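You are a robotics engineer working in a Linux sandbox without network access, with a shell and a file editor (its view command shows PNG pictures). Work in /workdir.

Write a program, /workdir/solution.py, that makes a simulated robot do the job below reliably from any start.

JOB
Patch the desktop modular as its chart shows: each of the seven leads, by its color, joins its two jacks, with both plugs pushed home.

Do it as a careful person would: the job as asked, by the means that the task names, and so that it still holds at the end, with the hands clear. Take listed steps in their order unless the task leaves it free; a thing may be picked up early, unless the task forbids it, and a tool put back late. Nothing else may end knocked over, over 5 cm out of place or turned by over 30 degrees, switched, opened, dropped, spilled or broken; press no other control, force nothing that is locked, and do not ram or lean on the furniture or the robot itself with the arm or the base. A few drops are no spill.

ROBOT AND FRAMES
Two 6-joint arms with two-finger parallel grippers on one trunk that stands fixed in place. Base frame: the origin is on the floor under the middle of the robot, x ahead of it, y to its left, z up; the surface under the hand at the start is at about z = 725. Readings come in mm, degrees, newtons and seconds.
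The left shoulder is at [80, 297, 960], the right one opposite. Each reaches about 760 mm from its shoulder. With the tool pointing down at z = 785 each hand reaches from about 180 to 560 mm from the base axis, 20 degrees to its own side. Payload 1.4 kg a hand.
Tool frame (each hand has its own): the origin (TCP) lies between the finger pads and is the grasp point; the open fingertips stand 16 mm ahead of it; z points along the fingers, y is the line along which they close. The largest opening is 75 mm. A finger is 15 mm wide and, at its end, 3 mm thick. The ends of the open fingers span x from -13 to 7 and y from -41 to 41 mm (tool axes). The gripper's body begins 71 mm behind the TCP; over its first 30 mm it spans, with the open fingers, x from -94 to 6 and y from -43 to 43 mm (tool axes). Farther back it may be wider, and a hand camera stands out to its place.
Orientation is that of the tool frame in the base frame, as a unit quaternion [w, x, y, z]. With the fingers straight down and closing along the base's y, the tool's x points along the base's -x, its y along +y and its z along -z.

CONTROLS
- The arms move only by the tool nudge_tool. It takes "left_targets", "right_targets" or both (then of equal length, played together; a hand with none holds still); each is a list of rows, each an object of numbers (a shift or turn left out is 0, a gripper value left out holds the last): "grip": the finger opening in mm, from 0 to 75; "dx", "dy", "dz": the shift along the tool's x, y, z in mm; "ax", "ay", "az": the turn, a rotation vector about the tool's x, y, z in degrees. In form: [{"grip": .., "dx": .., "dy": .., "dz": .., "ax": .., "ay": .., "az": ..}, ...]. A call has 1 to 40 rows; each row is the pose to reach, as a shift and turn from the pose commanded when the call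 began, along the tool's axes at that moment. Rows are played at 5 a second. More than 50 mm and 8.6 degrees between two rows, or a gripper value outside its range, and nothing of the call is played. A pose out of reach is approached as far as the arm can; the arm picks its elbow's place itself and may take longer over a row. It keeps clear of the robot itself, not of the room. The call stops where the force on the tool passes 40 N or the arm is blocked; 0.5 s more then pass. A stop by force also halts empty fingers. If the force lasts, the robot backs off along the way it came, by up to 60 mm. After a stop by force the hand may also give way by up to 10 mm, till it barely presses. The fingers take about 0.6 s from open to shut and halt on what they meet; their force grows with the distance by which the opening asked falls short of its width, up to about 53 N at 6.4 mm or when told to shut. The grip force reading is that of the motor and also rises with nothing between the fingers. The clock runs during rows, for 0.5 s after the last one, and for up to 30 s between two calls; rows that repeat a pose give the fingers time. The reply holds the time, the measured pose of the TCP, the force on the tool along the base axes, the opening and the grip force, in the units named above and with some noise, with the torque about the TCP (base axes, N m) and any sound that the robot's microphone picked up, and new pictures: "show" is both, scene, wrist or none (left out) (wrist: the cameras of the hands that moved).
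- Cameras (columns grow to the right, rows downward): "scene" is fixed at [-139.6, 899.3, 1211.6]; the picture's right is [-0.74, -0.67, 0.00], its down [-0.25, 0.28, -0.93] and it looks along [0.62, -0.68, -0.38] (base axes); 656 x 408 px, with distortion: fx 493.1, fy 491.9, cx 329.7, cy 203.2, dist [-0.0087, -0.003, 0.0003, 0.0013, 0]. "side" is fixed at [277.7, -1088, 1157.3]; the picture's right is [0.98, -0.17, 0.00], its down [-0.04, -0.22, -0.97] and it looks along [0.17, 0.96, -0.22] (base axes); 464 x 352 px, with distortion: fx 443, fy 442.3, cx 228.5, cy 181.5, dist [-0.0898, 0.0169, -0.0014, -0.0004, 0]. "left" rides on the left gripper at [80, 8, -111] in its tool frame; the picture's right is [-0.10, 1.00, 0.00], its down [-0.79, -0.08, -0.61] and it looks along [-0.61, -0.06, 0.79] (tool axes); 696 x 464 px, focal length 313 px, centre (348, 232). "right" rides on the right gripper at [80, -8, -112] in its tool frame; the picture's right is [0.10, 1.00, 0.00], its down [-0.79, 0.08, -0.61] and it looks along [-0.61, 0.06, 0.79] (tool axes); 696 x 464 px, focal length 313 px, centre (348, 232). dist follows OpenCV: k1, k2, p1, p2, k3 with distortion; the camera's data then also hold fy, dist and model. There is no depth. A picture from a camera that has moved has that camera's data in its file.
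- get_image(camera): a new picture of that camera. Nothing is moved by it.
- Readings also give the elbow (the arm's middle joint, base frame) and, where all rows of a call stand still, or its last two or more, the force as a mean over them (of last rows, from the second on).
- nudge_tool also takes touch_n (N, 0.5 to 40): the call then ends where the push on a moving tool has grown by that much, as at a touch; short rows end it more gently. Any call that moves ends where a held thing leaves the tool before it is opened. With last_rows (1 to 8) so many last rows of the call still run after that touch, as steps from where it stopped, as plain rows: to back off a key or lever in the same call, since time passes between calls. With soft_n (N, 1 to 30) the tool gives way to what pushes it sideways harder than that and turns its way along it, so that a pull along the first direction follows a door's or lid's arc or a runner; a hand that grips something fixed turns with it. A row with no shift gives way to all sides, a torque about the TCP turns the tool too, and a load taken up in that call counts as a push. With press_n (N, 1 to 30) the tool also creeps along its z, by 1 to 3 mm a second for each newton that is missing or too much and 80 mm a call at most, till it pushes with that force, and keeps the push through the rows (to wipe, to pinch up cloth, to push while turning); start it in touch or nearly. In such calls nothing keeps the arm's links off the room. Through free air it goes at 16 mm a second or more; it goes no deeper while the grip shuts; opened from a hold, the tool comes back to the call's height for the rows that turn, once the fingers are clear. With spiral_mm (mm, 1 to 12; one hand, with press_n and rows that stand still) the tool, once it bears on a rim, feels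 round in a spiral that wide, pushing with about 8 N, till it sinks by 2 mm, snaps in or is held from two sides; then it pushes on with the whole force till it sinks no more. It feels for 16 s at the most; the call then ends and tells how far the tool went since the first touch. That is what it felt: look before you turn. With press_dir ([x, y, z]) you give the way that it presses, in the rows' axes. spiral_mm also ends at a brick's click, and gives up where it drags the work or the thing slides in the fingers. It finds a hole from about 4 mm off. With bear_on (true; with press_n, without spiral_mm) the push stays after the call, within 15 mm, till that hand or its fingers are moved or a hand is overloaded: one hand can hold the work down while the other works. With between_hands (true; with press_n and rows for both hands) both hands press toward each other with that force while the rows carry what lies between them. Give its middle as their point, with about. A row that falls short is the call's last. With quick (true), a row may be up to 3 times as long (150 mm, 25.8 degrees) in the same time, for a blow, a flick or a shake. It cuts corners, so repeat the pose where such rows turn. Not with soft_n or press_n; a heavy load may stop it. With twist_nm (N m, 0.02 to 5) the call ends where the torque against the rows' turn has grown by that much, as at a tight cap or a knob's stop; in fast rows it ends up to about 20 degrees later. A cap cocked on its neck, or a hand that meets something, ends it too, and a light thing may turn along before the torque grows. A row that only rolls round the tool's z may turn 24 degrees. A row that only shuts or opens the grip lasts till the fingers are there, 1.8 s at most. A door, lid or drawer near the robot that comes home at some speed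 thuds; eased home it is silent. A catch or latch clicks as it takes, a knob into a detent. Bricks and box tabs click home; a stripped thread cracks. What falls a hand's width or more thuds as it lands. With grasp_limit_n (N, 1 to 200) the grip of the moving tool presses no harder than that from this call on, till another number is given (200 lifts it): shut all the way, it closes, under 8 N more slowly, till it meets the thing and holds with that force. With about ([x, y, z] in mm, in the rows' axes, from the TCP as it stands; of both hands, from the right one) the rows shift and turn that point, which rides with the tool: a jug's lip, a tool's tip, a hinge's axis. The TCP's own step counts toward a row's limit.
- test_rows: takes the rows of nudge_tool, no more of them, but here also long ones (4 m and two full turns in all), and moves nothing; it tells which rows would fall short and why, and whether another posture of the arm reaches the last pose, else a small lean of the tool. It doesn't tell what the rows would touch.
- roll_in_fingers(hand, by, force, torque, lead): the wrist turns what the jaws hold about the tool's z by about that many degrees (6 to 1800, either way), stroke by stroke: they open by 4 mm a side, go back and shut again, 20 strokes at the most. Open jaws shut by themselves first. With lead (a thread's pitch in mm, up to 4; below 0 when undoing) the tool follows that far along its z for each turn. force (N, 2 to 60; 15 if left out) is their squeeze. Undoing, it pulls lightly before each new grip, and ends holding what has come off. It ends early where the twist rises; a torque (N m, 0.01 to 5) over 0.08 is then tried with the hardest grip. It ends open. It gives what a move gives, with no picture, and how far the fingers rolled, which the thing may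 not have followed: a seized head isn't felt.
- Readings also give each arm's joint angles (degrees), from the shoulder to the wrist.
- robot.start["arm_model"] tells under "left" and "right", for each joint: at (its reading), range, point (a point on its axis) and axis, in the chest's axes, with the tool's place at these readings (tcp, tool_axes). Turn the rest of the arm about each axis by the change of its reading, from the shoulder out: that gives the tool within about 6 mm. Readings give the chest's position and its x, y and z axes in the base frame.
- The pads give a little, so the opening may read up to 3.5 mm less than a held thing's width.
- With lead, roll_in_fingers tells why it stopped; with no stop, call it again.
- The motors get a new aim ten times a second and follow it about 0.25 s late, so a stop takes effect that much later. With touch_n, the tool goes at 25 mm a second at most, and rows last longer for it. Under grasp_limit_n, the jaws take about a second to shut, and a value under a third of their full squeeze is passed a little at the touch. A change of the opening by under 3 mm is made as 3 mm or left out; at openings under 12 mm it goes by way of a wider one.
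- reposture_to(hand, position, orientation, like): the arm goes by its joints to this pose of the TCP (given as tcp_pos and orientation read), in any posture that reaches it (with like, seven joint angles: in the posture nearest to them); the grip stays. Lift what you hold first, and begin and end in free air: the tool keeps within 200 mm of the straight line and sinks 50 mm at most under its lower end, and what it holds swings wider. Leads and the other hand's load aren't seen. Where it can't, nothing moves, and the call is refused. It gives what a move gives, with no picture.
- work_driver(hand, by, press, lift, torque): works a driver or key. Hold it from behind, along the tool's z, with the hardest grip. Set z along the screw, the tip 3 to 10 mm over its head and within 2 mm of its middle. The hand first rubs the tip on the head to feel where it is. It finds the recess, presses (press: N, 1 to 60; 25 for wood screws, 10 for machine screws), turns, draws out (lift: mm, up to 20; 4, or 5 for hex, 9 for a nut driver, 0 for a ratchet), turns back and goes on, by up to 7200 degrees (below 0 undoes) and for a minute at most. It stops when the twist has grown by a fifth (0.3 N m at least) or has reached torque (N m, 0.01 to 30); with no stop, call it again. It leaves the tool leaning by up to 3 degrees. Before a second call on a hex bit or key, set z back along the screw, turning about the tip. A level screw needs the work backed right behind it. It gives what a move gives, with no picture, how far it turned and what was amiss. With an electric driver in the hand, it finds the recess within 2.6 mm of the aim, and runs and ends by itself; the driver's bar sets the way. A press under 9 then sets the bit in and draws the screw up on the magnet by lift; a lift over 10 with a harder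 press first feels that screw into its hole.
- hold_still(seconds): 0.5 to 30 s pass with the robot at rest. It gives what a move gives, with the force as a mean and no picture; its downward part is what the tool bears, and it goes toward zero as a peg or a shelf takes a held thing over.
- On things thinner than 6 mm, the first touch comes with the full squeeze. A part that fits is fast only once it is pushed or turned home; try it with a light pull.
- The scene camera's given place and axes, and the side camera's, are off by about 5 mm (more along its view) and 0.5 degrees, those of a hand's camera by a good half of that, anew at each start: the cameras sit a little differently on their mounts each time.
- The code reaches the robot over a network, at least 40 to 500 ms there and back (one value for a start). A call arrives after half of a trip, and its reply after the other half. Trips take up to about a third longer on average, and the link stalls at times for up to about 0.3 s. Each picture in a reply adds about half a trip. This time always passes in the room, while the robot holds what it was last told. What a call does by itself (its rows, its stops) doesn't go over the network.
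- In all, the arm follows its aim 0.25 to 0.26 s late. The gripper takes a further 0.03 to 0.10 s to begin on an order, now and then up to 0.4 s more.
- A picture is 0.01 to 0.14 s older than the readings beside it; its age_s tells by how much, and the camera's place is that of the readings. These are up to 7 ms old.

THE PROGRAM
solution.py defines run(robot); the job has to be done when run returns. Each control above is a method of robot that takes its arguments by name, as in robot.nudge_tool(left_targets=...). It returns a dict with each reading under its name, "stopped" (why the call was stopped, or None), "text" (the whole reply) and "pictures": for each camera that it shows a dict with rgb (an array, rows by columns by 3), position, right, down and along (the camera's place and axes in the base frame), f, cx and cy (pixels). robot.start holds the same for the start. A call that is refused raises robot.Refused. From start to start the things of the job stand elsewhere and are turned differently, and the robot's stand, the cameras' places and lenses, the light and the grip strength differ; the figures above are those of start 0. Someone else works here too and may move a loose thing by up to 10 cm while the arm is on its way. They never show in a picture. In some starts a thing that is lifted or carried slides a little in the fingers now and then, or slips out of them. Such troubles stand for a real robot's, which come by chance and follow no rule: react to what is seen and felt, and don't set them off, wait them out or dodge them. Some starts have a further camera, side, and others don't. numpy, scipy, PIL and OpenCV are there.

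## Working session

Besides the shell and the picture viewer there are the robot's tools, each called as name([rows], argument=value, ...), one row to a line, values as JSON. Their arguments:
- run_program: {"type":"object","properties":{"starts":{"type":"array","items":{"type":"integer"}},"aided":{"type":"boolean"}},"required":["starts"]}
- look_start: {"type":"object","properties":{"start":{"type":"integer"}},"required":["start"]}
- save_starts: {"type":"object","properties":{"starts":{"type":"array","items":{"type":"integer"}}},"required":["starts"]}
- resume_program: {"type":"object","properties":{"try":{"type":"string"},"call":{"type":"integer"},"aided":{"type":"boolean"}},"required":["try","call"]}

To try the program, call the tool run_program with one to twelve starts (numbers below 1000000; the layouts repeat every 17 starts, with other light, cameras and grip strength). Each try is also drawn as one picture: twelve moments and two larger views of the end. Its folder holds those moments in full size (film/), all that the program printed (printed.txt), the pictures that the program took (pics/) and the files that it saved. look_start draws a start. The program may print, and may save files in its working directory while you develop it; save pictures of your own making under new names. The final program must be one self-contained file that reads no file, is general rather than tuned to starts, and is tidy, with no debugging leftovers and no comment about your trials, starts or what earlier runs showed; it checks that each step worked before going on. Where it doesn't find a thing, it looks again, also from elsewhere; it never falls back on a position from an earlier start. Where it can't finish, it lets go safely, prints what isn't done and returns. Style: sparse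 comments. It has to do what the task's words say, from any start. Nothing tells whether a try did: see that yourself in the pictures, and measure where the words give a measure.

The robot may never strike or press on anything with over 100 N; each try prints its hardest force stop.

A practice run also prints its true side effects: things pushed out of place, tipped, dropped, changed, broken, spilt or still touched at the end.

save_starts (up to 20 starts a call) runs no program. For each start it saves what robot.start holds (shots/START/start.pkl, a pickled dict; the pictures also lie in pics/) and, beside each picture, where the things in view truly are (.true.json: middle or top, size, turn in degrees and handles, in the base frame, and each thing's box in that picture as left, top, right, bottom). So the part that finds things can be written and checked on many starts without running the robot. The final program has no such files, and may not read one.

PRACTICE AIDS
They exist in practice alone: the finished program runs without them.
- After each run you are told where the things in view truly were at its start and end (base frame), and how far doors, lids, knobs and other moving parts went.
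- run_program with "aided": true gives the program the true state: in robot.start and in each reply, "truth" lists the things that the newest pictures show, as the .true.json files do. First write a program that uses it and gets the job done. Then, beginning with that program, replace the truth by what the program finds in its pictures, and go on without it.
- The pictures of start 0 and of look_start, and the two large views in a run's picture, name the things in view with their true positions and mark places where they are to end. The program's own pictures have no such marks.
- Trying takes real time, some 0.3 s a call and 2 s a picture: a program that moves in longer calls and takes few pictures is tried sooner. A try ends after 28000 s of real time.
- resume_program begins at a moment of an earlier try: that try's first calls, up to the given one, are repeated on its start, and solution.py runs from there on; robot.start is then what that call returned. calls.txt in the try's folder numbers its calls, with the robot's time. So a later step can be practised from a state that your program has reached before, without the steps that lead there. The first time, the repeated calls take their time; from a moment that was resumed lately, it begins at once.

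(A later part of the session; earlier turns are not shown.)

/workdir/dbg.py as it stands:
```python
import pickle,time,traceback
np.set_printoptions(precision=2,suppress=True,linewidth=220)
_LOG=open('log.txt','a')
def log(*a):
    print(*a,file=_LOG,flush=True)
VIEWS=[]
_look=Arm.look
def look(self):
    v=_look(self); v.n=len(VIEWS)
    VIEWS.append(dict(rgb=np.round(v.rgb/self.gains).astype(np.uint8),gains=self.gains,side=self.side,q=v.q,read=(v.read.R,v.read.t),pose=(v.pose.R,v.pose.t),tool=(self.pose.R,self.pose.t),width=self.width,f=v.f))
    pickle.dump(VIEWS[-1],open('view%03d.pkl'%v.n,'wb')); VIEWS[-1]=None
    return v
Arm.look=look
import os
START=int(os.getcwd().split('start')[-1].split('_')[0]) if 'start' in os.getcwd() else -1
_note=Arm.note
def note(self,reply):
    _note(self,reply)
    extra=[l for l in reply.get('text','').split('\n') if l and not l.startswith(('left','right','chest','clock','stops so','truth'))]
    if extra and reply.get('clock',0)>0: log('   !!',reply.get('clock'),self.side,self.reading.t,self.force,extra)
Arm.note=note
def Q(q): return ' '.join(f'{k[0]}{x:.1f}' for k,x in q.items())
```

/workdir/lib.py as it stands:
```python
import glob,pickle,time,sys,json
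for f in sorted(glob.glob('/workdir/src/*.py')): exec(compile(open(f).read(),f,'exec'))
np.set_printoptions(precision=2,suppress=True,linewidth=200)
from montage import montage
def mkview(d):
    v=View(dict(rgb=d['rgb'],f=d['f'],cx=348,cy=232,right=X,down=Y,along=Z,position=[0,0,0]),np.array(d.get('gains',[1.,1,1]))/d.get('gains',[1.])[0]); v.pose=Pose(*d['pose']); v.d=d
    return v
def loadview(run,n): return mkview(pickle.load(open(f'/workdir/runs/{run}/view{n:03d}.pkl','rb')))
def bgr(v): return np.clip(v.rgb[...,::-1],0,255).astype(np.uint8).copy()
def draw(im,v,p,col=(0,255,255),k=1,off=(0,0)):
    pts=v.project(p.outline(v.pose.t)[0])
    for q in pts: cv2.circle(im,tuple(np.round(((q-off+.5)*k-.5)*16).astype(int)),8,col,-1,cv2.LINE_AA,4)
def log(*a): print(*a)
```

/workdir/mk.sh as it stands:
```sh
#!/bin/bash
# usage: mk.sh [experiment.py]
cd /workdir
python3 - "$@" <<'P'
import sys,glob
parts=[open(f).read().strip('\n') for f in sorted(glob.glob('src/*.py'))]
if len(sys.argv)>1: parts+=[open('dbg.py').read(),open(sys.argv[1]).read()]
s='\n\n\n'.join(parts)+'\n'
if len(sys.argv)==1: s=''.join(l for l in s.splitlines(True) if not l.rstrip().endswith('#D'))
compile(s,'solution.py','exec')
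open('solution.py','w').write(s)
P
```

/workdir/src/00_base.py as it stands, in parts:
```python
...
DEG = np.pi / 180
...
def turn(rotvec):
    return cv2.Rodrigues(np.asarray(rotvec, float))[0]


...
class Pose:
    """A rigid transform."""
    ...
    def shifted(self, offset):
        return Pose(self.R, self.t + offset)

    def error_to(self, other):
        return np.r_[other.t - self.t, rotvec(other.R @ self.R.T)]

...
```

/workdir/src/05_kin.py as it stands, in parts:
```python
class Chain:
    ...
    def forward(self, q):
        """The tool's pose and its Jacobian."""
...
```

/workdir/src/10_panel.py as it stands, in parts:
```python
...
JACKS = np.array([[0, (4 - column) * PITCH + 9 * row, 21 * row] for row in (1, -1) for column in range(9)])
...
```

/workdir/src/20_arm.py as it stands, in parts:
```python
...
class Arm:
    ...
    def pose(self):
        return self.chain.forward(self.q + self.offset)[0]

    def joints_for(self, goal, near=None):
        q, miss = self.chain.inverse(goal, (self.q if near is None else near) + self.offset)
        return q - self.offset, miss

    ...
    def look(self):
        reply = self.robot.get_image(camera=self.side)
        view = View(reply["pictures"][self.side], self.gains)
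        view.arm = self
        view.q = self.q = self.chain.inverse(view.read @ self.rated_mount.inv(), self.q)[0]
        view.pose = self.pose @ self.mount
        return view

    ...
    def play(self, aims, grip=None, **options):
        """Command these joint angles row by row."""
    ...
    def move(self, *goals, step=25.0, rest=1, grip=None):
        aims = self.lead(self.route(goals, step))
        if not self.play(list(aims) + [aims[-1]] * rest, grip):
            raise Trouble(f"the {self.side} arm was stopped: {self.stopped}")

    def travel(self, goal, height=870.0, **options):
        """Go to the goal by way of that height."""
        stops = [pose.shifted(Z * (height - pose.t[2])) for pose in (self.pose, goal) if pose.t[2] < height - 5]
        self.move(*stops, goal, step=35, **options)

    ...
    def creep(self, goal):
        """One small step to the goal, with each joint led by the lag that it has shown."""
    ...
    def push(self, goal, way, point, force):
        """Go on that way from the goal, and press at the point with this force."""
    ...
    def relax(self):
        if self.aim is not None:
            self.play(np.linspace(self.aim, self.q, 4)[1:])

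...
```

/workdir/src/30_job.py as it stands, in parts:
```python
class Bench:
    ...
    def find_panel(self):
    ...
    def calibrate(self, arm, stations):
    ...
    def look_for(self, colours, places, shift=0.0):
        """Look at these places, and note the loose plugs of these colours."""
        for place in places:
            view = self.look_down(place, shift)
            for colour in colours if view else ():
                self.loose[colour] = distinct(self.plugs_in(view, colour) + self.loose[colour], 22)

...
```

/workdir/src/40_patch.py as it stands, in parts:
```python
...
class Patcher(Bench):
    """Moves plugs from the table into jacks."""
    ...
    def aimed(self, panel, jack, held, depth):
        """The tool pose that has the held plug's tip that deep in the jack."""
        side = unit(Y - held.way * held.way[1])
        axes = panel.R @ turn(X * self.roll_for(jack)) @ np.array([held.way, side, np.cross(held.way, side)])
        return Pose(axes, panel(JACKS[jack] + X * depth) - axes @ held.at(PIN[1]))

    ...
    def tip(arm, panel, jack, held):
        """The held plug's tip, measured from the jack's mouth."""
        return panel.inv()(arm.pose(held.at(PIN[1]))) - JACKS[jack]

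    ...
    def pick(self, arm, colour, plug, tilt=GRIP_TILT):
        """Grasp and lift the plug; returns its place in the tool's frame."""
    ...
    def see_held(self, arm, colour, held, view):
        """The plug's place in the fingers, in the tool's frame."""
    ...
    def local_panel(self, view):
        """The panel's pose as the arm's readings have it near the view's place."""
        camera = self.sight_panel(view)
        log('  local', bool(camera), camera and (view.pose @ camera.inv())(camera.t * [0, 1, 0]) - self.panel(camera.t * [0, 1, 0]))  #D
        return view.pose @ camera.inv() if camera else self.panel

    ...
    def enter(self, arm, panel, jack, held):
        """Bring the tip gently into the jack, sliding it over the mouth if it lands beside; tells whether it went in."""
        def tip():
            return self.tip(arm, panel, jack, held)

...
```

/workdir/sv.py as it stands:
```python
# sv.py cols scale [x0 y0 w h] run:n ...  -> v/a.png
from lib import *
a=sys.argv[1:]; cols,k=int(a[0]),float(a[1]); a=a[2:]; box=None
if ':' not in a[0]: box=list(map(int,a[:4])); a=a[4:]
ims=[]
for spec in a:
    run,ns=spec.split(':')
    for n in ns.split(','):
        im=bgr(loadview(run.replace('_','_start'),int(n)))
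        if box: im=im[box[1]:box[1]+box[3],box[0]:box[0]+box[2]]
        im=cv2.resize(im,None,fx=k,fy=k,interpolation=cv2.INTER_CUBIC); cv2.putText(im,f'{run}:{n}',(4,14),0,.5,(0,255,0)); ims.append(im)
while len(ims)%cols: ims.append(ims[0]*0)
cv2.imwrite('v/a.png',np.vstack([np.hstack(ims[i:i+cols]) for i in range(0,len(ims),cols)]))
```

```bash
cd /workdir; cat > s1.py <<'E'
import sys,re,glob,numpy as np
# stage-1 pushes: depth trace
def vec(s): return np.array([float(x) for x in s.split()])
for f in sorted(glob.glob(f'/workdir/runs/{sys.argv[1]}*/log.txt')):
    stage=0
    for l in open(f):
        w=l.split()
        if l.startswith('PATCH'): head=f'{f.split("start")[1][:3]} {w[2][:3]} j{w[3]:2} {w[4][0]} r{w[-1]:3}'
        if l.startswith('  held'):
            v=re.findall(r'\[(.*?)\]',l); d=vec(v[3])-vec(v[2]); tilt=np.degrees(np.arctan2(d[2],-d[0])); yaw=np.degrees(d[1]/50)
        if l.startswith('  ENTER True'): stage=1; tr=[]
        if stage==1 and l.startswith('   home'):
            v=re.findall(r'\[(.*?)\]',l); tr.append((float(w[1]),vec(v[0]),vec(v[1])))
        if stage==1 and l.startswith('  HOME'):
            end=vec(re.findall(r'\[(.*?)\]',l)[0]); stage=2
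        if stage==2 and l.startswith(' GAP'):
            g=-float(re.search(r'\[ *(\S+)',l)[1]); stage=0
            jump=next((i for i in range(1,len(tr)) if tr[i][1][0]>13.5),None)
            k=(jump-1) if jump else len(tr)-1
            print(head,f't{tilt:.0f} y{yaw:+.1f} F{tr[jump][0] if jump else 99:4.1f} pre',' '.join(f'{x:5.1f}' for x in tr[k][1]),'|',' '.join(f'{x:5.1f}' for x in tr[k][2]),f'| end {end[0]:.1f} true {29.7-g:.1f}')
E
python3 s1.py 013 | sort -k7,7 -t' ' | sort -t'F' -k2 -n
```

```text
101 gre j2  l r0   t34 y+0.1 F 5.0 pre  12.8   1.7   0.9 |  -7.3   1.0  -0.5 | end 14.5 true 7.5
101 whi j6  r r0   t31 y+0.0 F 5.0 pre  17.8  -2.3  -0.7 |  -9.9  -2.0   1.9 | end 17.5 true 17.1
102 blu j3  l r0   t33 y+0.1 F 5.0 pre  11.1   0.9   1.4 | -10.3   0.6   1.7 | end 17.0 true 15.9
103 gre j12 l r0   t35 y+0.1 F 5.0 pre  11.4   0.9   0.4 |  -5.9  -0.4  -0.6 | end 13.8 true 6.4
103 whi j17 r r0   t32 y-0.0 F 5.0 pre  10.0  -2.2   1.4 |  -9.5  -2.8   3.0 | end 14.5 true 16.2
104 blu j15 r r24  t37 y+0.0 F 5.0 pre  16.6   2.0  16.3 | -16.9  -6.3   8.2 | end 13.4 true 27.5
105 gre j2  l r0   t32 y-0.0 F 5.0 pre  11.9  -0.5   1.2 |  -8.6   0.1   0.9 | end 17.1 true 16.5
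105 yel j13 l r-12 t32 y-0.0 F 5.0 pre  11.3   0.8   1.8 |  -9.9  -0.4   3.8 | end 17.9 true 18.3
101 pur j16 r r0   t32 y+0.1 F 7.5 pre   9.7  -1.1   0.6 | -10.7  -2.2   4.2 | end 16.2 true 18.2
101 pur j5  r r0   t30 y+0.1 F 7.5 pre  12.5  -1.0  -0.5 | -10.7  -5.6   1.2 | end 18.3 true 17.6
102 gre j2  l r0   t32 y+0.0 F 7.5 pre  11.0   2.7   1.8 | -11.6   0.3   4.3 | end 16.4 true 17.6
102 ora j9  l r0   t33 y-0.0 F 7.5 pre   9.2  -0.8   1.5 | -10.6  -1.2   2.4 | end 15.8 true 18.0
102 pur j5  l r0   t33 y-0.1 F 7.5 pre  10.1   1.3   1.9 | -11.3   0.5   2.2 | end 16.4 true 17.0
102 red j0  l r0   t32 y+0.1 F 7.5 pre  11.6  -0.2   1.6 | -10.1  -1.3   2.4 | end 17.4 true 17.0
102 red j11 l r24  t33 y-0.1 F 7.5 pre  10.1  -0.5   1.0 | -11.0  -0.1   4.0 | end 13.3 true 15.2
102 yel j1  l r0   t32 y-0.0 F 7.5 pre  10.2  -0.1   1.5 | -11.4  -1.0   3.0 | end 16.1 true 17.6
103 pur j16 l r0   t33 y-0.0 F 7.5 pre  13.1   0.7   0.1 |  -9.4   3.3   2.7 | end 14.2 true 12.9
103 pur j5  l r0   t33 y-0.1 F 7.5 pre  12.6   1.1   2.6 |  -9.6   1.9   1.0 | end 15.7 true 16.5
103 whi j6  r r0   t33 y+0.0 F 7.5 pre  10.8  -3.7   0.9 | -12.7  -7.4   1.1 | end 17.1 true 17.9
104 pur j5  r r0   t32 y-0.0 F 7.5 pre  13.0  -1.0   1.4 | -12.5  -7.5  -0.4 | end 20.0 true 16.4
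104 yel j13 l r-12 t32 y-0.1 F 7.5 pre  13.3   2.4   3.4 |  -8.0   0.7   0.2 | end 15.7 true 17.6
105 blu j3  l r0   t31 y-0.1 F 7.5 pre  12.1   0.3   1.3 | -10.7  -0.6   2.8 | end 17.3 true 16.4
105 ora j9  l r0   t33 y-0.0 F 7.5 pre  11.9  -0.5   0.8 |  -9.8  -1.6   3.9 | end 16.4 true 15.9
105 red j0  l r0   t33 y+0.0 F 7.5 pre  10.5  -1.2   1.0 |  -9.4  -0.2   1.8 | end 16.1 true 16.7
102 yel j13 l r-12 t32 y+0.0 F10.0 pre  12.9   2.2   1.9 | -12.6   0.5   1.5 | end 17.0 true 16.4
103 blu j15 l r0   t32 y+0.0 F10.0 pre  12.0   1.2   1.6 | -10.6   2.7   1.1 | end 16.4 true 16.9
103 ora j14 l r0   t32 y-0.1 F10.0 pre  11.2   0.8   2.5 | -11.8   3.7   2.3 | end 15.1 true 16.1
104 blu j3  l r0   t32 y+0.0 F10.0 pre  11.4   1.0   1.8 |  -9.9   1.1   1.1 | end 17.0 true 18.4
104 gre j2  l r0   t32 y-0.1 F10.0 pre   9.7   0.4   1.8 | -12.0   1.1   0.6 | end 15.8 true 18.6
104 ora j9  l r0   t35 y+0.1 F10.0 pre  13.3   0.7   3.5 |  -8.7  -0.6  -1.1 | end 15.0 true 17.6
104 pur j16 r r0   t31 y-0.0 F10.0 pre  12.6  -1.8   3.3 | -11.1  -2.8  -1.3 | end 14.6 true 18.0
104 red j0  l r0   t33 y-0.1 F10.0 pre  10.7   1.3   1.1 | -10.7  -0.1   1.0 | end 16.5 true 18.3
104 red j11 l r24  t33 y-0.0 F10.0 pre  10.4   1.6   0.6 | -10.1   0.6   1.1 | end 15.1 true 17.0
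104 yel j1  l r0   t35 y+0.2 F10.0 pre  10.8  -0.1   2.4 | -12.8  -1.1   1.2 | end 37.5 true 14.1
105 pur j5  l r0   t32 y-0.1 F10.0 pre  11.4   0.8   2.4 | -12.3   1.3   2.0 | end 15.8 true 16.2
105 yel j1  l r0   t33 y-0.0 F10.0 pre  13.0  -0.6   1.5 | -11.9  -1.1   1.7 | end 16.9 true 15.8
106 gre j2  l r0   t25 y-0.1 F10.0 pre  10.9  -0.3   2.7 | -12.1  -0.1   1.1 | end 16.6 true 18.4
106 pur j16 l r0   t33 y+0.1 F10.0 pre   9.5   2.4   2.5 | -10.8   3.3   1.7 | end 14.6 true 17.2
106 whi j6  r r0   t32 y+0.0 F10.0 pre  12.2  -0.6   1.8 |  -9.6  -2.1   0.7 | end 2.3 true 19.8
101 gre j12 l r0   t32 y+0.1 F12.5 pre  13.4   3.1   2.5 | -12.2   1.6   0.0 | end 11.7 true 6.2
102 gre j12 l r0   t30 y-0.0 F12.5 pre  13.1   0.8   2.1 | -14.0  -0.5   1.2 | end 11.7 true 7.0
102 ora j14 l r0   t32 y+0.1 F12.5 pre  13.1   1.8   2.5 | -14.6   1.7   1.9 | end 16.7 true 16.2
102 pur j16 r r0   t33 y+0.0 F12.5 pre   9.6  -1.2   2.6 | -12.7  -4.4  -0.1 | end 12.3 true 16.0
102 whi j6  l r0   t32 y+0.0 F12.5 pre  11.1   1.7   2.8 | -12.5   1.0   0.7 | end 15.0 true 15.5
103 blu j3  l r0   t32 y-0.0 F12.5 pre  12.8   1.0   2.2 | -12.0   2.3   2.0 | end 16.0 true 15.7
103 red j0  l r0   t33 y-0.1 F12.5 pre  13.1   0.9   1.9 | -13.8   0.3   0.9 | end 15.8 true 16.4
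104 gre j12 l r0   t32 y-0.1 F12.5 pre  13.3   1.9   2.1 | -12.9   0.6   1.5 | end 17.4 true 16.5
105 gre j12 l r0   t31 y-0.1 F12.5 pre  13.0   1.9   2.6 | -13.7  -0.3   3.2 | end 15.1 true 14.8
105 ora j14 l r0   t32 y-0.0 F12.5 pre  12.9   1.4   2.8 | -12.9  -0.4   0.8 | end 17.3 true 16.2
105 pur j16 l r0   t32 y-0.1 F12.5 pre   9.8   2.1   1.6 | -12.1   2.7   2.5 | end 14.4 true 18.2
105 whi j6  l r0   t33 y-0.0 F12.5 pre  13.0   1.5   2.8 | -14.4   1.9   1.4 | end 16.5 true 15.4
106 blu j15 l r24  t32 y-0.0 F12.5 pre  12.2   1.0   2.0 | -12.0   4.7   0.3 | end 13.0 true 13.4
106 gre j12 l r24  t32 y-0.1 F12.5 pre  12.2   0.2   2.8 | -14.6   1.9   1.5 | end 13.3 true 14.4
106 ora j14 l r0   t32 y+0.1 F12.5 pre  11.2   1.6   3.1 | -13.5   2.1   1.6 | end 14.6 true 16.2
106 pur j5  l r0   t33 y+0.1 F12.5 pre  11.7   1.2   3.2 | -13.5   2.5   0.7 | end 15.2 true 15.6
106 whi j17 r r0   t33 y-0.0 F12.5 pre  13.5  -1.2   1.6 | -13.6  -2.5   0.1 | end 14.4 true 13.9
106 yel j1  l r0   t33 y-0.1 F12.5 pre   9.5  -0.2   2.2 | -12.0   1.3  -0.4 | end 13.3 true 16.6
101 ora j14 l r0   t32 y+0.0 F15.0 pre  12.6   4.0   3.9 | -15.1   5.1   0.8 | end 9.7 true 5.6
101 ora j9  l r0   t32 y+0.0 F15.0 pre  11.2   1.7   5.0 | -15.7   1.8   2.7 | end 14.4 true 16.1
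103 gre j12 l r0   t32 y+0.1 F15.0 pre  13.3   1.4   2.9 | -15.3   1.9   1.9 | end 10.6 true 6.6
103 red j11 l r-12 t34 y-0.1 F15.0 pre  12.2   1.6   3.7 | -15.1   1.3   1.4 | end 15.5 true 16.0
104 ora j14 l r24  t33 y-0.0 F15.0 pre  12.7   2.9   2.0 | -16.7   3.6  -0.1 | end 14.4 true 15.4
104 whi j6  r r0   t32 y-0.1 F15.0 pre  12.4  -4.2   1.9 | -17.5  -4.9   0.5 | end 16.1 true 20.9
105 whi j17 r r0   t32 y+0.1 F15.0 pre  12.6  -4.1   2.7 | -15.7  -5.8   0.2 | end 10.0 true 7.2
106 blu j3  l r0   t30 y-0.1 F15.0 pre  13.2   1.3   4.0 | -17.3   1.8  -0.7 | end 15.1 true 16.0
106 ora j9  l r0   t32 y+0.0 F15.0 pre  12.3  -0.4   4.0 | -16.0   0.1   2.8 | end 14.8 true 16.0
106 red j0  l r0   t31 y+0.0 F15.0 pre  12.7  -1.1   3.7 | -15.6   0.3   0.3 | end 15.0 true 15.7
106 red j11 l r24  t33 y+0.0 F15.0 pre  12.8  -0.8   2.9 | -16.4   2.0   2.8 | end 11.4 true 5.1
106 yel j13 l r-12 t32 y-0.2 F15.0 pre  13.5   1.5   3.3 | -15.8   1.3   1.2 | end 16.1 true 16.9
101 gre j2  l r0   t34 y+0.0 F99.0 pre  12.8   2.6   4.3 | -17.4   2.9   0.9 | end 10.1 true 21.9
102 blu j15 l r24  t31 y+0.1 F99.0 pre  11.9   2.6   4.9 | -25.7   7.2   0.2 | end 9.2 true 7.1
102 blu j15 l r24  t31 y-0.0 F99.0 pre  11.3   2.6   2.3 | -24.1   6.6   1.1 | end 8.2 true 6.7
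102 whi j17 r r0   t32 y-0.1 F99.0 pre  11.3  -2.0   3.9 | -13.6  -2.4  -1.2 | end 7.7 true 7.3
103 ora j14 l r0   t32 y-0.0 F99.0 pre  11.7   1.0   4.9 | -20.0   4.3   4.0 | end 8.2 true 19.8
104 blu j15 l r24  t31 y+0.0 F99.0 pre  13.4   2.1   2.2 | -13.0  -2.7   3.0 | end 9.8 true 1.1
104 blu j15 r r24  t33 y-0.1 F99.0 pre   7.5   6.9   6.6 | -20.2  -5.1   3.3 | end 3.0 true 30.3
104 whi j17 r r0   t34 y-0.1 F99.0 pre  12.9  -3.8   3.7 | -17.4  -2.3   3.7 | end 9.8 true 8.7
105 blu j15 l r24  t31 y-0.0 F99.0 pre  12.3   1.5   4.2 | -24.0   6.8   1.4 | end 9.4 true 6.6
105 red j11 l r24  t33 y-0.0 F99.0 pre  11.3  -0.4   2.4 | -25.7   1.2   4.7 | end 7.8 true 6.3
106 gre j12 l r0   t30 y-0.1 F99.0 pre  12.2   0.5   5.1 | -17.4   1.1   1.0 | end 8.7 true 5.5
```

```bash
cd /workdir; show(){ awk -v pat="$2" '$0~"^PATCH"{p=($0~pat)} p' runs/013_start$1/log.txt | grep -v cand | head -${3:-48} | cut -c1-200; }; show 105 "1106 red" 30 | tail -n +6; echo; show 105 "1250 blue" 30| tail -n +6; python3 sv.py 2 1 013_105:102,114
```

```text
  held 101 12.5 pred [ 4.28  0.   10.45] [-37.15   0.    38.45] seen [ 5.64  0.05 10.88] [-35.69   0.05  39.02] f0.8 r0.9 t0.2
  held 102 12.5 pred [ 4.28  0.   10.45] [-37.15   0.    38.45] seen [ 5.58 -0.03 11.31] [-36.35  -0.07  38.55] f0.3 r0.9 t0.7
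  local True [ 1.19  0.76 -0.31]
   creep -10 [-8.68  1.76  1.37] [-3.3  1.   2. ]
   creep -7.5 [-7.82 -0.3   0.64] [-3.5  1.2  1.9]
   creep -5 [-5.27  0.03 -0.5 ] [-3.5  1.7  0.8]
   creep -2.5 [-4.6   0.13 -1.28] [-3.5  1.6  2.1]
   creep 0 [-0.35 -0.82 -1.62] [-3.9 -0.5  2.1]
   press 3 0.0 [ 3.79 -0.92 -0.88] [-4.9  1.   0.8]
   press 3 0.0 [ 6.16 -0.25 -0.99] [-3.6  0.5  0.2]
  ENTER True [ 6.16 -0.25 -0.99]
   home 5.0 [8.58 0.92 0.85] [-8.1  0.2  1.4] [-0.    0.82 -2.8  -3.24 -0.84 -0.11]
   home 5.0 [8.65 1.04 0.56] [-15.2   0.7   4.1] [-0.01  1.08 -3.32 -3.09 -0.82 -0.02]
   home 7.5 [9.55 1.02 1.06] [-15.2   0.9   5.4] [ 0.07  0.67 -3.76 -5.6  -1.06 -0.01]
   home 10.0 [10.13  0.04  1.42] [-19.2   1.4   5.1] [-0.    0.39 -4.52 -7.95 -1.31  0.11]
   home 12.5 [10.65 -0.16  1.98] [-21.8   2.4   5.2] [  0.1    0.15  -5.32 -10.17  -1.42   0.13]
   home 15.0 [11.27 -0.36  2.44] [-25.7   1.2   4.7] [  0.17  -0.16  -6.01 -12.51  -1.58   0.37]
  HOME False 11 17.5 [7.84 0.54 0.78] [-4.7 -1.   3.6]
  local True [-0.04  1.58 -0.7 ]
 GAP 103 red 11 [-23.44   0.05  -0.29] b1.0 c0.9 p0.5 f1.0 r0.9 t0.6 False
  regrasp 12.7 [ 0.56 -0.73  0.83] [ 0.7 -1.8  2.1]
   home 5.0 [12.1  -1.22  0.75] [-8.9 -1.3  4.9] [-0.01  0.55 -1.97 -2.14 -0.91  0.07]
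   home 5.0 [17.78 -1.    1.21] [-8.3 -0.1  3.8] [-0.07  0.51 -2.1  -1.81 -1.08  0.04]
   home 5.0 [19.53 -0.9   0.91] [-14.1  -1.9   7.8] [-0.19  0.9  -2.84 -1.74 -1.31 -0.03]
   home 5.0 [19.98 -0.88  0.68] [-16.2  -2.1   8.8] [-0.21  1.06 -3.03 -1.88 -1.33 -0.08]

  held 113 12.5 pred [ 1.91  0.   11.03] [-39.99   0.    38.31] seen [ 3.04  0.2  11.76] [-39.17   0.12  38.56] f0.9 r1.0 t0.7
  held 114 12.5 pred [ 1.91  0.   11.03] [-39.99   0.    38.31] seen [ 3.05  0.11 11.93] [-39.79   0.1   37.72] f0.3 r1.0 t0.4
  local True [-0.39  2.15 -1.06]
   creep -10 [-4.75 -3.85  4.09] [-4.   1.4  1.4]
   creep -7.5 [-7.51 -0.46  0.88] [-2.6  1.4  2.1]
   creep -5 [-9.12  1.77 -3.98] [-3.8  2.7  0.6]
   creep -2.5 [-0.75 -0.44  1.09] [-4.3  0.7  0.4]
   creep 0 [-0.56 -0.31  0.5 ] [-3.8  2.1  1.1]
   press 3 0.0 [ 1.08 -0.38  0.1 ] [-4.5  1.   0.4]
   press 3 0.5 [ 2.02 -0.26  1.87] [-2.5  0.3 -3.8]
   press 3 0.5 [ 2.12 -0.13  2.04] [-2.3  0.9 -5.2]
   press 3 1.5 [ 2.24 -0.08  2.41] [-1.8 -0.7 -5.3]
   press 3 2.5 [ 2.33 -0.08  2.73] [-2.7  0.3 -6.4]
   press 3 0.0 [1.46 0.11 0.51] [-5.9  1.8 -0.5]
   press 5 0.0 [1.92 0.33 0.77] [-5.9  1.3 -0.3]
   press 6 0.0 [5.37 0.2  0.94] [-6.   1.9 -1.5]
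  ENTER True [5.37 0.2  0.94]
   home 5.0 [9.7  0.09 2.35] [-8.6  2.9  1.3] [-0.64  1.2  -2.35 -2.62  1.13  0.51]
   home 5.0 [9.96 0.11 2.21] [-13.2   4.8   2.5] [-0.94  1.44 -2.62 -3.36  1.07  0.19]
   home 7.5 [10.72  0.5   2.75] [-15.3   5.3   2.4] [-1.18  1.1  -3.1  -5.32  1.57  0.17]
   home 10.0 [11.43  1.05  3.17] [-17.8   4.7   1.2] [-1.37  0.86 -3.67 -7.35  2.26  0.14]
   home 12.5 [11.98  1.34  3.56] [-21.    7.2   3. ] [-1.65  0.6  -4.32 -9.23  2.8   0.19]
   home 15.0 [12.33  1.49  4.18] [-24.    6.8   1.4] [ -1.94   0.41  -5.   -11.11   3.37   0.12]
  HOME False 15 17.5 [ 9.39 -0.87  2.31] [-3.6 -1.5  2.9]
  local True [1.17 0.92 0.02]
```

View /workdir/v/a.png

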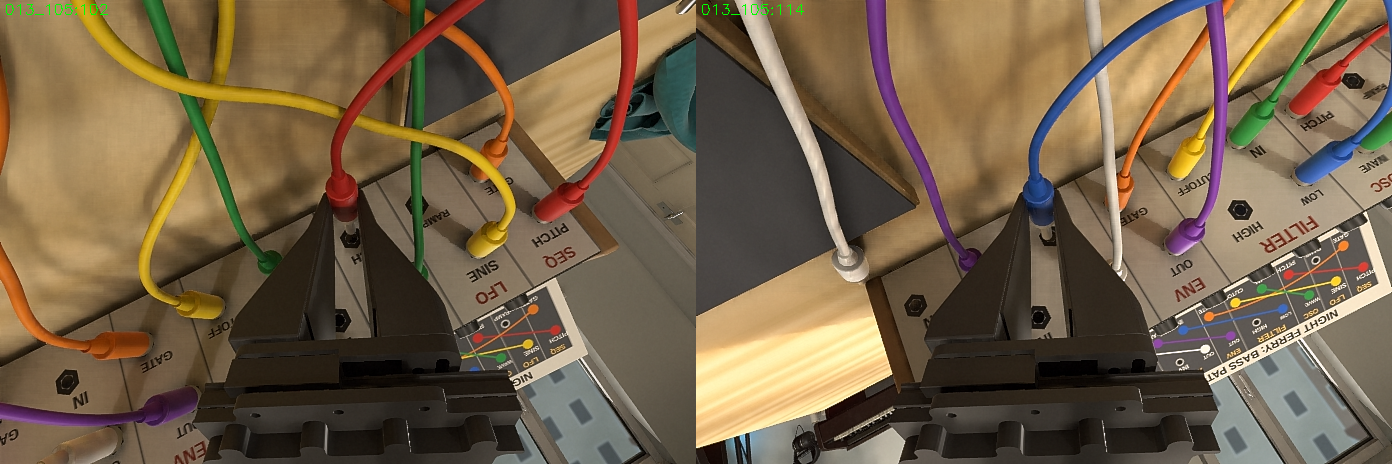

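```bash
cd /workdir
cat > e13.py <<'E'
def aim_of(arm,goal,way,point,force):
    q = arm.joints_for(goal)[0]
    onward = arm.joints_for(goal.shifted(3 * way), q)[0] - q
    wrench = np.r_[force, np.cross(point - goal.t, force)]
    spring = arm.chain.forward(q + arm.offset)[1].T @ wrench / arm.STIFFNESS
    spring *= min(1, arm.MOST_LAG / (np.abs(spring).max() + 1e-9))
    return q + arm.PLAY * np.clip(onward / (0.1 * DEG), -1, 1) + spring
# (roll, pitch, yaw, side, up)
O=(0,0,0,0,0)
VAR={'none':[O],'pitch+':[(0,2.5,0,0,0)],'pitch-':[(0,-2.5,0,0,0)],'yaw+':[(0,0,2.5,0,0)],'yaw-':[(0,0,-2.5,0,0)],
 'up':[(0,0,0,0,2.5)],'down':[(0,0,0,0,-2.5)],'left':[(0,0,0,2.5,0)],'right':[(0,0,0,-2.5,0)],
 'wforce':[(0,0,0,0,-4),(0,0,0,4,0),(0,0,0,0,4),(0,0,0,-4,0),O],
 'wangle':[(0,2.5,0,0,0),(0,0,2.5,0,0),(0,-2.5,0,0,0),(0,0,-2.5,0,0),O],
 'wroll':[(5,0,0,0,0),(-5,0,0,0,0),(5,0,0,0,0),(-5,0,0,0,0),O]}
def trial(J,arm,panel,jack,held,name):
    ahead,force,mouth=panel.R[:,0],5.0,panel(JACKS[jack])
    for _ in range(14):
        depth=J.tip(arm,panel,jack,held)[0]
        goal=J.aimed(panel,jack,held,depth+3-0.15*force)
        aims=[]
        for v in VAR[name]:
            R=turn(panel.R@np.array(v[:3])*DEG)
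            g=Pose(R@goal.R,mouth+R@(goal.t-mouth))
            aims+=[aim_of(arm,g,ahead,mouth,panel.R@np.r_[force,v[3:]])]*2
        went=arm.play(aims)
        t=J.tip(arm,panel,jack,held)
        log('   home',force,t,arm.force,panel.R.T@goal.error_to(arm.pose)[3:]/DEG)
        if not went or t[0]>12.5+0.2*force: return force
        force+=(1.25 if force<10 else 2.5)*(t[0]<depth+1.2)
        if force>15: return 99
    return 98
def run(robot):
    J=Patcher(robot); rng=np.random.default_rng(START)
    try:
        J.find_panel()
        J.calibrate(J.left, [(170, 170, 900, -25, 35), (100, 190, 860, 0, 25, 15), (90, 60, 850, 10, 45),(90, -120, 850, 0, 30, -15), (170, -150, 900, 20, 35)])
        J.look_for(['orange'],[J.panel([-115,170,0])])
        arm=J.left
        plug=min(J.loose['orange'],key=lambda p:abs(p.yaw))
        held=J.pick(arm,'orange',plug)
        panel=J.panel
        for jack in (12,14):
            above=J.aimed(panel,jack,held,-35); arm.travel(above,830)
            for name in rng.permutation(list(VAR)):
                arm.move(J.aimed(panel,jack,held,-24),step=8,rest=2)
                for miss in ((0, 0), (0, 0), (2, 0), (-2, 0)):
                    for depth in (-20, -16, -13): arm.creep(J.aimed(panel, jack, held, depth))
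                    view=arm.look()
                    held,panel=J.see_held(arm,'orange',held,view),J.local_panel(view)
                    if J.enter(arm, panel.shifted(panel.R @ np.r_[0, miss] + 1.3 * Z), jack, held): break
                    arm.move(J.aimed(panel,jack,held,-24),step=6)
                else: continue
                F=trial(J,arm,panel,jack,held,name)
                arm.relax()
                view=arm.look(); seen,p2=J.see_held(arm,'orange',held,view),J.local_panel(view)
                log('TRIAL',name,jack,F,J.tip(arm,panel,jack,held),J.tip(arm,p2,jack,seen),'tilt',round(np.arcsin(held.way[2])/DEG,1),round(np.arcsin(seen.way[2])/DEG,1),'true pitch/yaw',(p2.R.T@arm.pose.R@seen.way)[[2,1]]/DEG)
                held=seen
                for force in (4,7,10,13,16):
                    d=J.tip(arm,panel,jack,held)[0]
                    if d<2: break
                    arm.push(J.aimed(panel,jack,held,d-4),-panel.R[:,0],panel(JACKS[jack]),-force*panel.R[:,0])
                    log('   pull',force,J.tip(arm,panel,jack,held),arm.force)
            arm.move(J.aimed(panel,jack,held,-30),step=8,rest=2)
    except Exception: log(traceback.format_exc()); print('crash')
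E
./mk.sh e13.py
```

```text
(no output)
```

run_program(starts=[101,103,104,105,106,102])

```text
start 101: the program ran to its end; ended at 1122 s after 1022 calls; force stops 1, the hardest at 40 N; side effects: pb orange lead a is still touched; picture: runs/014_start101/film.png
truly, at the start (base frame, mm): red synth lead middle [281.0, 467.0, 740.0]; red synth plug middle [405.0, 488.0, 744.0], turned -89.0 degrees; red synth plug middle [405.0, 450.0, 744.0], turned -89.0 degrees; orange synth lead middle [285.0, 245.0, 740.0]; orange synth plug middle [408.0, 265.0, 744.0], turned -89.0 degrees; orange synth plug middle [409.0, 229.0, 744.0], turned -89.0 degrees; yellow synth lead middle [268.0, -294.0, 740.0]; yellow synth plug middle [392.0, -273.0, 744.0], turned -89.0 degrees; yellow synth plug middle [392.0, -310.0, 744.0], turned -89.0 degrees; green synth lead middle [283.0, 319.0, 740.0]; green synth plug middle [407.0, 339.0, 744.0], turned -89.0 degrees; green synth plug middle [408.0, 303.0, 744.0], turned -89.0 degrees; blue synth lead middle [282.0, 393.0, 740.0]; blue synth plug middle [406.0, 414.0, 744.0], turned -89.0 degrees; blue synth plug middle [407.0, 376.0, 744.0], turned -89.0 degrees; purple synth lead middle [266.0, -146.0, 740.0]
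truly, at the end (base frame, mm): red synth lead middle [281.0, 467.0, 740.0]; red synth plug middle [405.0, 488.0, 744.0], turned -89.0 degrees; red synth plug middle [405.0, 450.0, 744.0], turned -89.0 degrees; orange synth lead middle [320.0, 27.0, 733.0]; orange synth plug middle [434.0, 11.0, 751.0], turned -95.0 degrees; orange synth plug middle [395.0, 135.0, 732.0], turned -32.0 degrees; yellow synth lead middle [268.0, -294.0, 740.0]; yellow synth plug middle [392.0, -273.0, 744.0], turned -89.0 degrees; yellow synth plug middle [392.0, -310.0, 744.0], turned -89.0 degrees; green synth lead middle [283.0, 319.0, 740.0]; green synth plug middle [407.0, 339.0, 744.0], turned -89.0 degrees; green synth plug middle [408.0, 303.0, 744.0], turned -89.0 degrees; blue synth lead middle [282.0, 393.0, 740.0]; blue synth plug middle [406.0, 414.0, 744.0], turned -89.0 degrees; blue synth plug middle [407.0, 376.0, 744.0], turned -89.0 degrees; purple synth lead middle [266.0, -146.0, 740.0]

start 103: the program ran to its end; ended at 976 s after 658 calls; force stops 0; side effects: pb orange lead a is still touched; picture: runs/014_start103/film.png
truly, at the start (base frame, mm): red synth lead middle [269.0, 583.0, 740.0]; red synth plug middle [393.0, 602.0, 744.0], turned -90.0 degrees; red synth plug middle [393.0, 565.0, 744.0], turned -90.0 degrees; orange synth lead middle [268.0, 361.0, 740.0]; orange synth plug middle [392.0, 380.0, 744.0], turned -90.0 degrees; orange synth plug middle [392.0, 343.0, 744.0], turned -90.0 degrees; yellow synth lead middle [288.0, -194.0, 740.0]; yellow synth plug middle [412.0, -176.0, 744.0], turned -90.0 degrees; yellow synth plug middle [412.0, -212.0, 744.0], turned -90.0 degrees; green synth lead middle [268.0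, 435.0, 740.0]; green synth plug middle [392.0, 454.0, 744.0], turned -90.0 degrees; green synth plug middle [392.0, 417.0, 744.0], turned -90.0 degrees; blue synth lead middle [269.0, 509.0, 740.0]; blue synth plug middle [393.0, 528.0, 744.0], turned -90.0 degrees; blue synth plug middle [393.0, 491.0, 744.0], turned -90.0 degrees; purple synth lead middle [288.0, -46.0, 740.0]
truly, at the end (base frame, mm): red synth lead middle [269.0, 583.0, 740.0]; red synth plug middle [393.0, 602.0, 744.0], turned -90.0 degrees; red synth plug middle [393.0, 565.0, 744.0], turned -90.0 degrees; orange synth lead middle [324.0, 220.0, 739.0]; orange synth plug middle [431.0, 151.0, 758.0], turned -99.0 degrees; orange synth plug middle [401.0, 338.0, 744.0], turned -32.0 degrees; yellow synth lead middle [288.0, -194.0, 740.0]; yellow synth plug middle [412.0, -176.0, 744.0], turned -90.0 degrees; yellow synth plug middle [412.0, -212.0, 744.0], turned -90.0 degrees; green synth lead middle [268.0, 435.0, 740.0]; green synth plug middle [392.0, 454.0, 744.0], turned -90.0 degrees; green synth plug middle [392.0, 417.0, 744.0], turned -90.0 degrees; blue synth lead middle [269.0, 509.0, 740.0]; blue synth plug middle [393.0, 528.0, 744.0], turned -90.0 degrees; blue synth plug middle [393.0, 491.0, 744.0], turned -90.0 degrees; purple synth lead middle [288.0, -46.0, 740.0]

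start 104: the program ran to its end; ended at 902 s after 653 calls; force stops 0; side effects: pb orange lead a is still touched; picture: runs/014_start104/film.png
truly, at the start (base frame, mm): red synth lead middle [328.0, 579.0, 740.0]; red synth plug middle [452.0, 592.0, 744.0], turned -93.0 degrees; red synth plug middle [450.0, 555.0, 744.0], turned -93.0 degrees; orange synth lead middle [317.0, 357.0, 740.0]; orange synth plug middle [442.0, 370.0, 744.0], turned -93.0 degrees; orange synth plug middle [440.0, 333.0, 744.0], turned -93.0 degrees; yellow synth lead middle [325.0, -188.0, 740.0]; yellow synth plug middle [448.0, -164.0, 744.0], turned -87.0 degrees; yellow synth plug middle [449.0, -201.0, 744.0], turned -87.0 degrees; green synth lead middle [320.0, 431.0, 740.0]; green synth plug middle [445.0, 444.0, 744.0], turned -93.0 degrees; green synth plug middle [443.0, 407.0, 744.0], turned -93.0 degrees; blue synth lead middle [324.0, 505.0, 740.0]; blue synth plug middle [449.0, 518.0, 744.0], turned -93.0 degrees; blue synth plug middle [447.0, 481.0, 744.0], turned -93.0 degrees; purple synth lead middle [318.0, -41.0, 740.0]
truly, at the end (base frame, mm): red synth lead middle [328.0, 579.0, 740.0]; red synth plug middle [452.0, 592.0, 744.0], turned -93.0 degrees; red synth plug middle [450.0, 555.0, 744.0], turned -93.0 degrees; orange synth lead middle [383.0, 64.0, 733.0]; orange synth plug middle [486.0, 76.0, 753.0], turned -84.0 degrees; orange synth plug middle [434.0, 189.0, 732.0], turned -16.0 degrees; yellow synth lead middle [325.0, -188.0, 740.0]; yellow synth plug middle [448.0, -164.0, 744.0], turned -87.0 degrees; yellow synth plug middle [449.0, -201.0, 744.0], turned -87.0 degrees; green synth lead middle [320.0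, 431.0, 740.0]; green synth plug middle [445.0, 444.0, 744.0], turned -93.0 degrees; green synth plug middle [443.0, 407.0, 744.0], turned -93.0 degrees; blue synth lead middle [324.0, 505.0, 740.0]; blue synth plug middle [449.0, 518.0, 744.0], turned -93.0 degrees; blue synth plug middle [447.0, 481.0, 744.0], turned -93.0 degrees; purple synth lead middle [318.0, -41.0, 740.0]

start 105: the program ran to its end; ended at 1866 s after 1733 calls; force stops 0; side effects: pb orange lead b is still touched; picture: runs/014_start105/film.png
truly, at the start (base frame, mm): red synth lead middle [270.0, 649.0, 740.0]; red synth plug middle [393.0, 673.0, 744.0], turned -87.0 degrees; red synth plug middle [395.0, 636.0, 744.0], turned -87.0 degrees; orange synth lead middle [281.0, 427.0, 740.0]; orange synth plug middle [404.0, 452.0, 744.0], turned -87.0 degrees; orange synth plug middle [406.0, 415.0, 744.0], turned -87.0 degrees; yellow synth lead middle [281.0, -85.0, 740.0]; yellow synth plug middle [405.0, -62.0, 744.0], turned -88.0 degrees; yellow synth plug middle [406.0, -99.0, 744.0], turned -88.0 degrees; green synth lead middle [277.0, 501.0, 740.0]; green synth plug middle [400.0, 525.0, 744.0], turned -87.0 degrees; green synth plug middle [402.0, 489.0, 744.0], turned -87.0 degrees; blue synth lead middle [274.0, 575.0, 740.0]; blue synth plug middle [397.0, 600.0, 744.0], turned -87.0 degrees; blue synth plug middle [398.0, 563.0, 744.0], turned -87.0 degrees; purple synth lead middle [276.0, 63.0, 740.0]
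truly, at the end (base frame, mm): red synth lead middle [270.0, 649.0, 740.0]; red synth plug middle [393.0, 673.0, 744.0], turned -87.0 degrees; red synth plug middle [395.0, 636.0, 744.0], turned -87.0 degrees; orange synth lead middle [325.0, 294.0, 737.0]; orange synth plug middle [401.0, 452.0, 744.0], turned -34.0 degrees; orange synth plug middle [444.0, 206.0, 760.0], turned -89.0 degrees; yellow synth lead middle [281.0, -85.0, 740.0]; yellow synth plug middle [405.0, -62.0, 744.0], turned -88.0 degrees; yellow synth plug middle [406.0, -99.0, 744.0], turned -88.0 degrees; green synth lead middle [277.0, 501.0, 740.0]; green synth plug middle [400.0, 525.0, 744.0], turned -87.0 degrees; green synth plug middle [402.0, 489.0, 744.0], turned -87.0 degrees; blue synth lead middle [274.0, 575.0, 740.0]; blue synth plug middle [397.0, 600.0, 744.0], turned -87.0 degrees; blue synth plug middle [398.0, 563.0, 744.0], turned -87.0 degrees; purple synth plug middle [399.0, 86.0, 744.0], turned -88.0 degrees

start 106: the program ran to its end; ended at 934 s after 856 calls; force stops 0; side effects: pb orange lead a is still touched; picture: runs/014_start106/film.png
truly, at the start (base frame, mm): red synth lead middle [281.0, 563.0, 740.0]; red synth plug middle [405.0, 577.0, 744.0], turned -92.0 degrees; red synth plug middle [403.0, 540.0, 744.0], turned -92.0 degrees; orange synth lead middle [271.0, 341.0, 740.0]; orange synth plug middle [396.0, 355.0, 744.0], turned -92.0 degrees; orange synth plug middle [395.0, 318.0, 744.0], turned -92.0 degrees; yellow synth lead middle [282.0, -196.0, 740.0]; yellow synth plug middle [406.0, -179.0, 744.0], turned -91.0 degrees; yellow synth plug middle [405.0, -216.0, 744.0], turned -91.0 degrees; green synth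 lead middle [274.0, 415.0, 740.0]; green synth plug middle [399.0, 429.0, 744.0], turned -92.0 degrees; green synth plug middle [397.0, 392.0, 744.0], turned -92.0 degrees; blue synth lead middle [278.0, 489.0, 740.0]; blue synth plug middle [402.0, 503.0, 744.0], turned -92.0 degrees; blue synth plug middle [400.0, 466.0, 744.0], turned -92.0 degrees; purple synth lead middle [284.0, -48.0, 740.0]
truly, at the end (base frame, mm): red synth lead middle [281.0, 563.0, 740.0]; red synth plug middle [405.0, 577.0, 744.0], turned -92.0 degrees; red synth plug middle [403.0, 540.0, 744.0], turned -92.0 degrees; orange synth lead middle [335.0, 166.0, 735.0]; orange synth plug middle [451.0, 129.0, 758.0], turned -93.0 degrees; orange synth plug middle [395.0, 288.0, 738.0], turned -24.0 degrees; yellow synth lead middle [282.0, -196.0, 740.0]; yellow synth plug middle [406.0, -179.0, 744.0], turned -91.0 degrees; yellow synth plug middle [405.0, -216.0, 744.0], turned -91.0 degrees; green synth lead middle [274.0, 415.0, 740.0]; green synth plug middle [399.0, 429.0, 744.0], turned -92.0 degrees; green synth plug middle [397.0, 392.0, 744.0], turned -92.0 degrees; blue synth lead middle [278.0, 489.0, 740.0]; blue synth plug middle [402.0, 503.0, 744.0], turned -92.0 degrees; blue synth plug middle [400.0, 466.0, 744.0], turned -92.0 degrees; purple synth lead middle [284.0, -48.0, 740.0]

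start 102: the program ran to its end; ended at 1121 s after 1054 calls; force stops 0; side effects: pb orange lead a is still touched; picture: runs/014_start102/film.png
truly, at the start (base frame, mm): red synth lead middle [333.0, 568.0, 740.0]; red synth plug middle [457.0, 582.0, 744.0], turned -92.0 degrees; red synth plug middle [456.0, 545.0, 744.0], turned -92.0 degrees; orange synth lead middle [326.0, 346.0, 740.0]; orange synth plug middle [450.0, 360.0, 744.0], turned -92.0 degrees; orange synth plug middle [449.0, 324.0, 744.0], turned -92.0 degrees; yellow synth lead middle [338.0, -194.0, 740.0]; yellow synth plug middle [462.0, -176.0, 744.0], turned -90.0 degrees; yellow synth plug middle [462.0, -213.0, 744.0], turned -90.0 degrees; green synth lead middle [328.0, 420.0, 740.0]; green synth plug middle [452.0, 434.0, 744.0], turned -92.0 degrees; green synth plug middle [451.0, 397.0, 744.0], turned -92.0 degrees; blue synth lead middle [330.0, 493.0, 740.0]; blue synth plug middle [455.0, 508.0, 744.0], turned -92.0 degrees; blue synth plug middle [453.0, 471.0, 744.0], turned -92.0 degrees; purple synth lead middle [338.0, -46.0, 740.0]
truly, at the end (base frame, mm): red synth lead middle [333.0, 568.0, 740.0]; red synth plug middle [457.0, 582.0, 744.0], turned -92.0 degrees; red synth plug middle [456.0, 545.0, 744.0], turned -92.0 degrees; orange synth lead middle [381.0, 121.0, 733.0]; orange synth plug middle [498.0, 131.0, 754.0], turned -84.0 degrees; orange synth plug middle [434.0, 240.0, 732.0], turned -23.0 degrees; yellow synth lead middle [338.0, -194.0, 740.0]; yellow synth plug middle [462.0, -176.0, 744.0], turned -90.0 degrees; yellow synth plug middle [462.0, -213.0, 744.0], turned -90.0 degrees; green synth lead middle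 [328.0, 420.0, 740.0]; green synth plug middle [452.0, 434.0, 744.0], turned -92.0 degrees; green synth plug middle [451.0, 397.0, 744.0], turned -92.0 degrees; blue synth lead middle [330.0, 493.0, 740.0]; blue synth plug middle [455.0, 508.0, 744.0], turned -92.0 degrees; blue synth plug middle [453.0, 471.0, 744.0], turned -92.0 degrees; purple synth lead middle [338.0, -46.0, 740.0]
```

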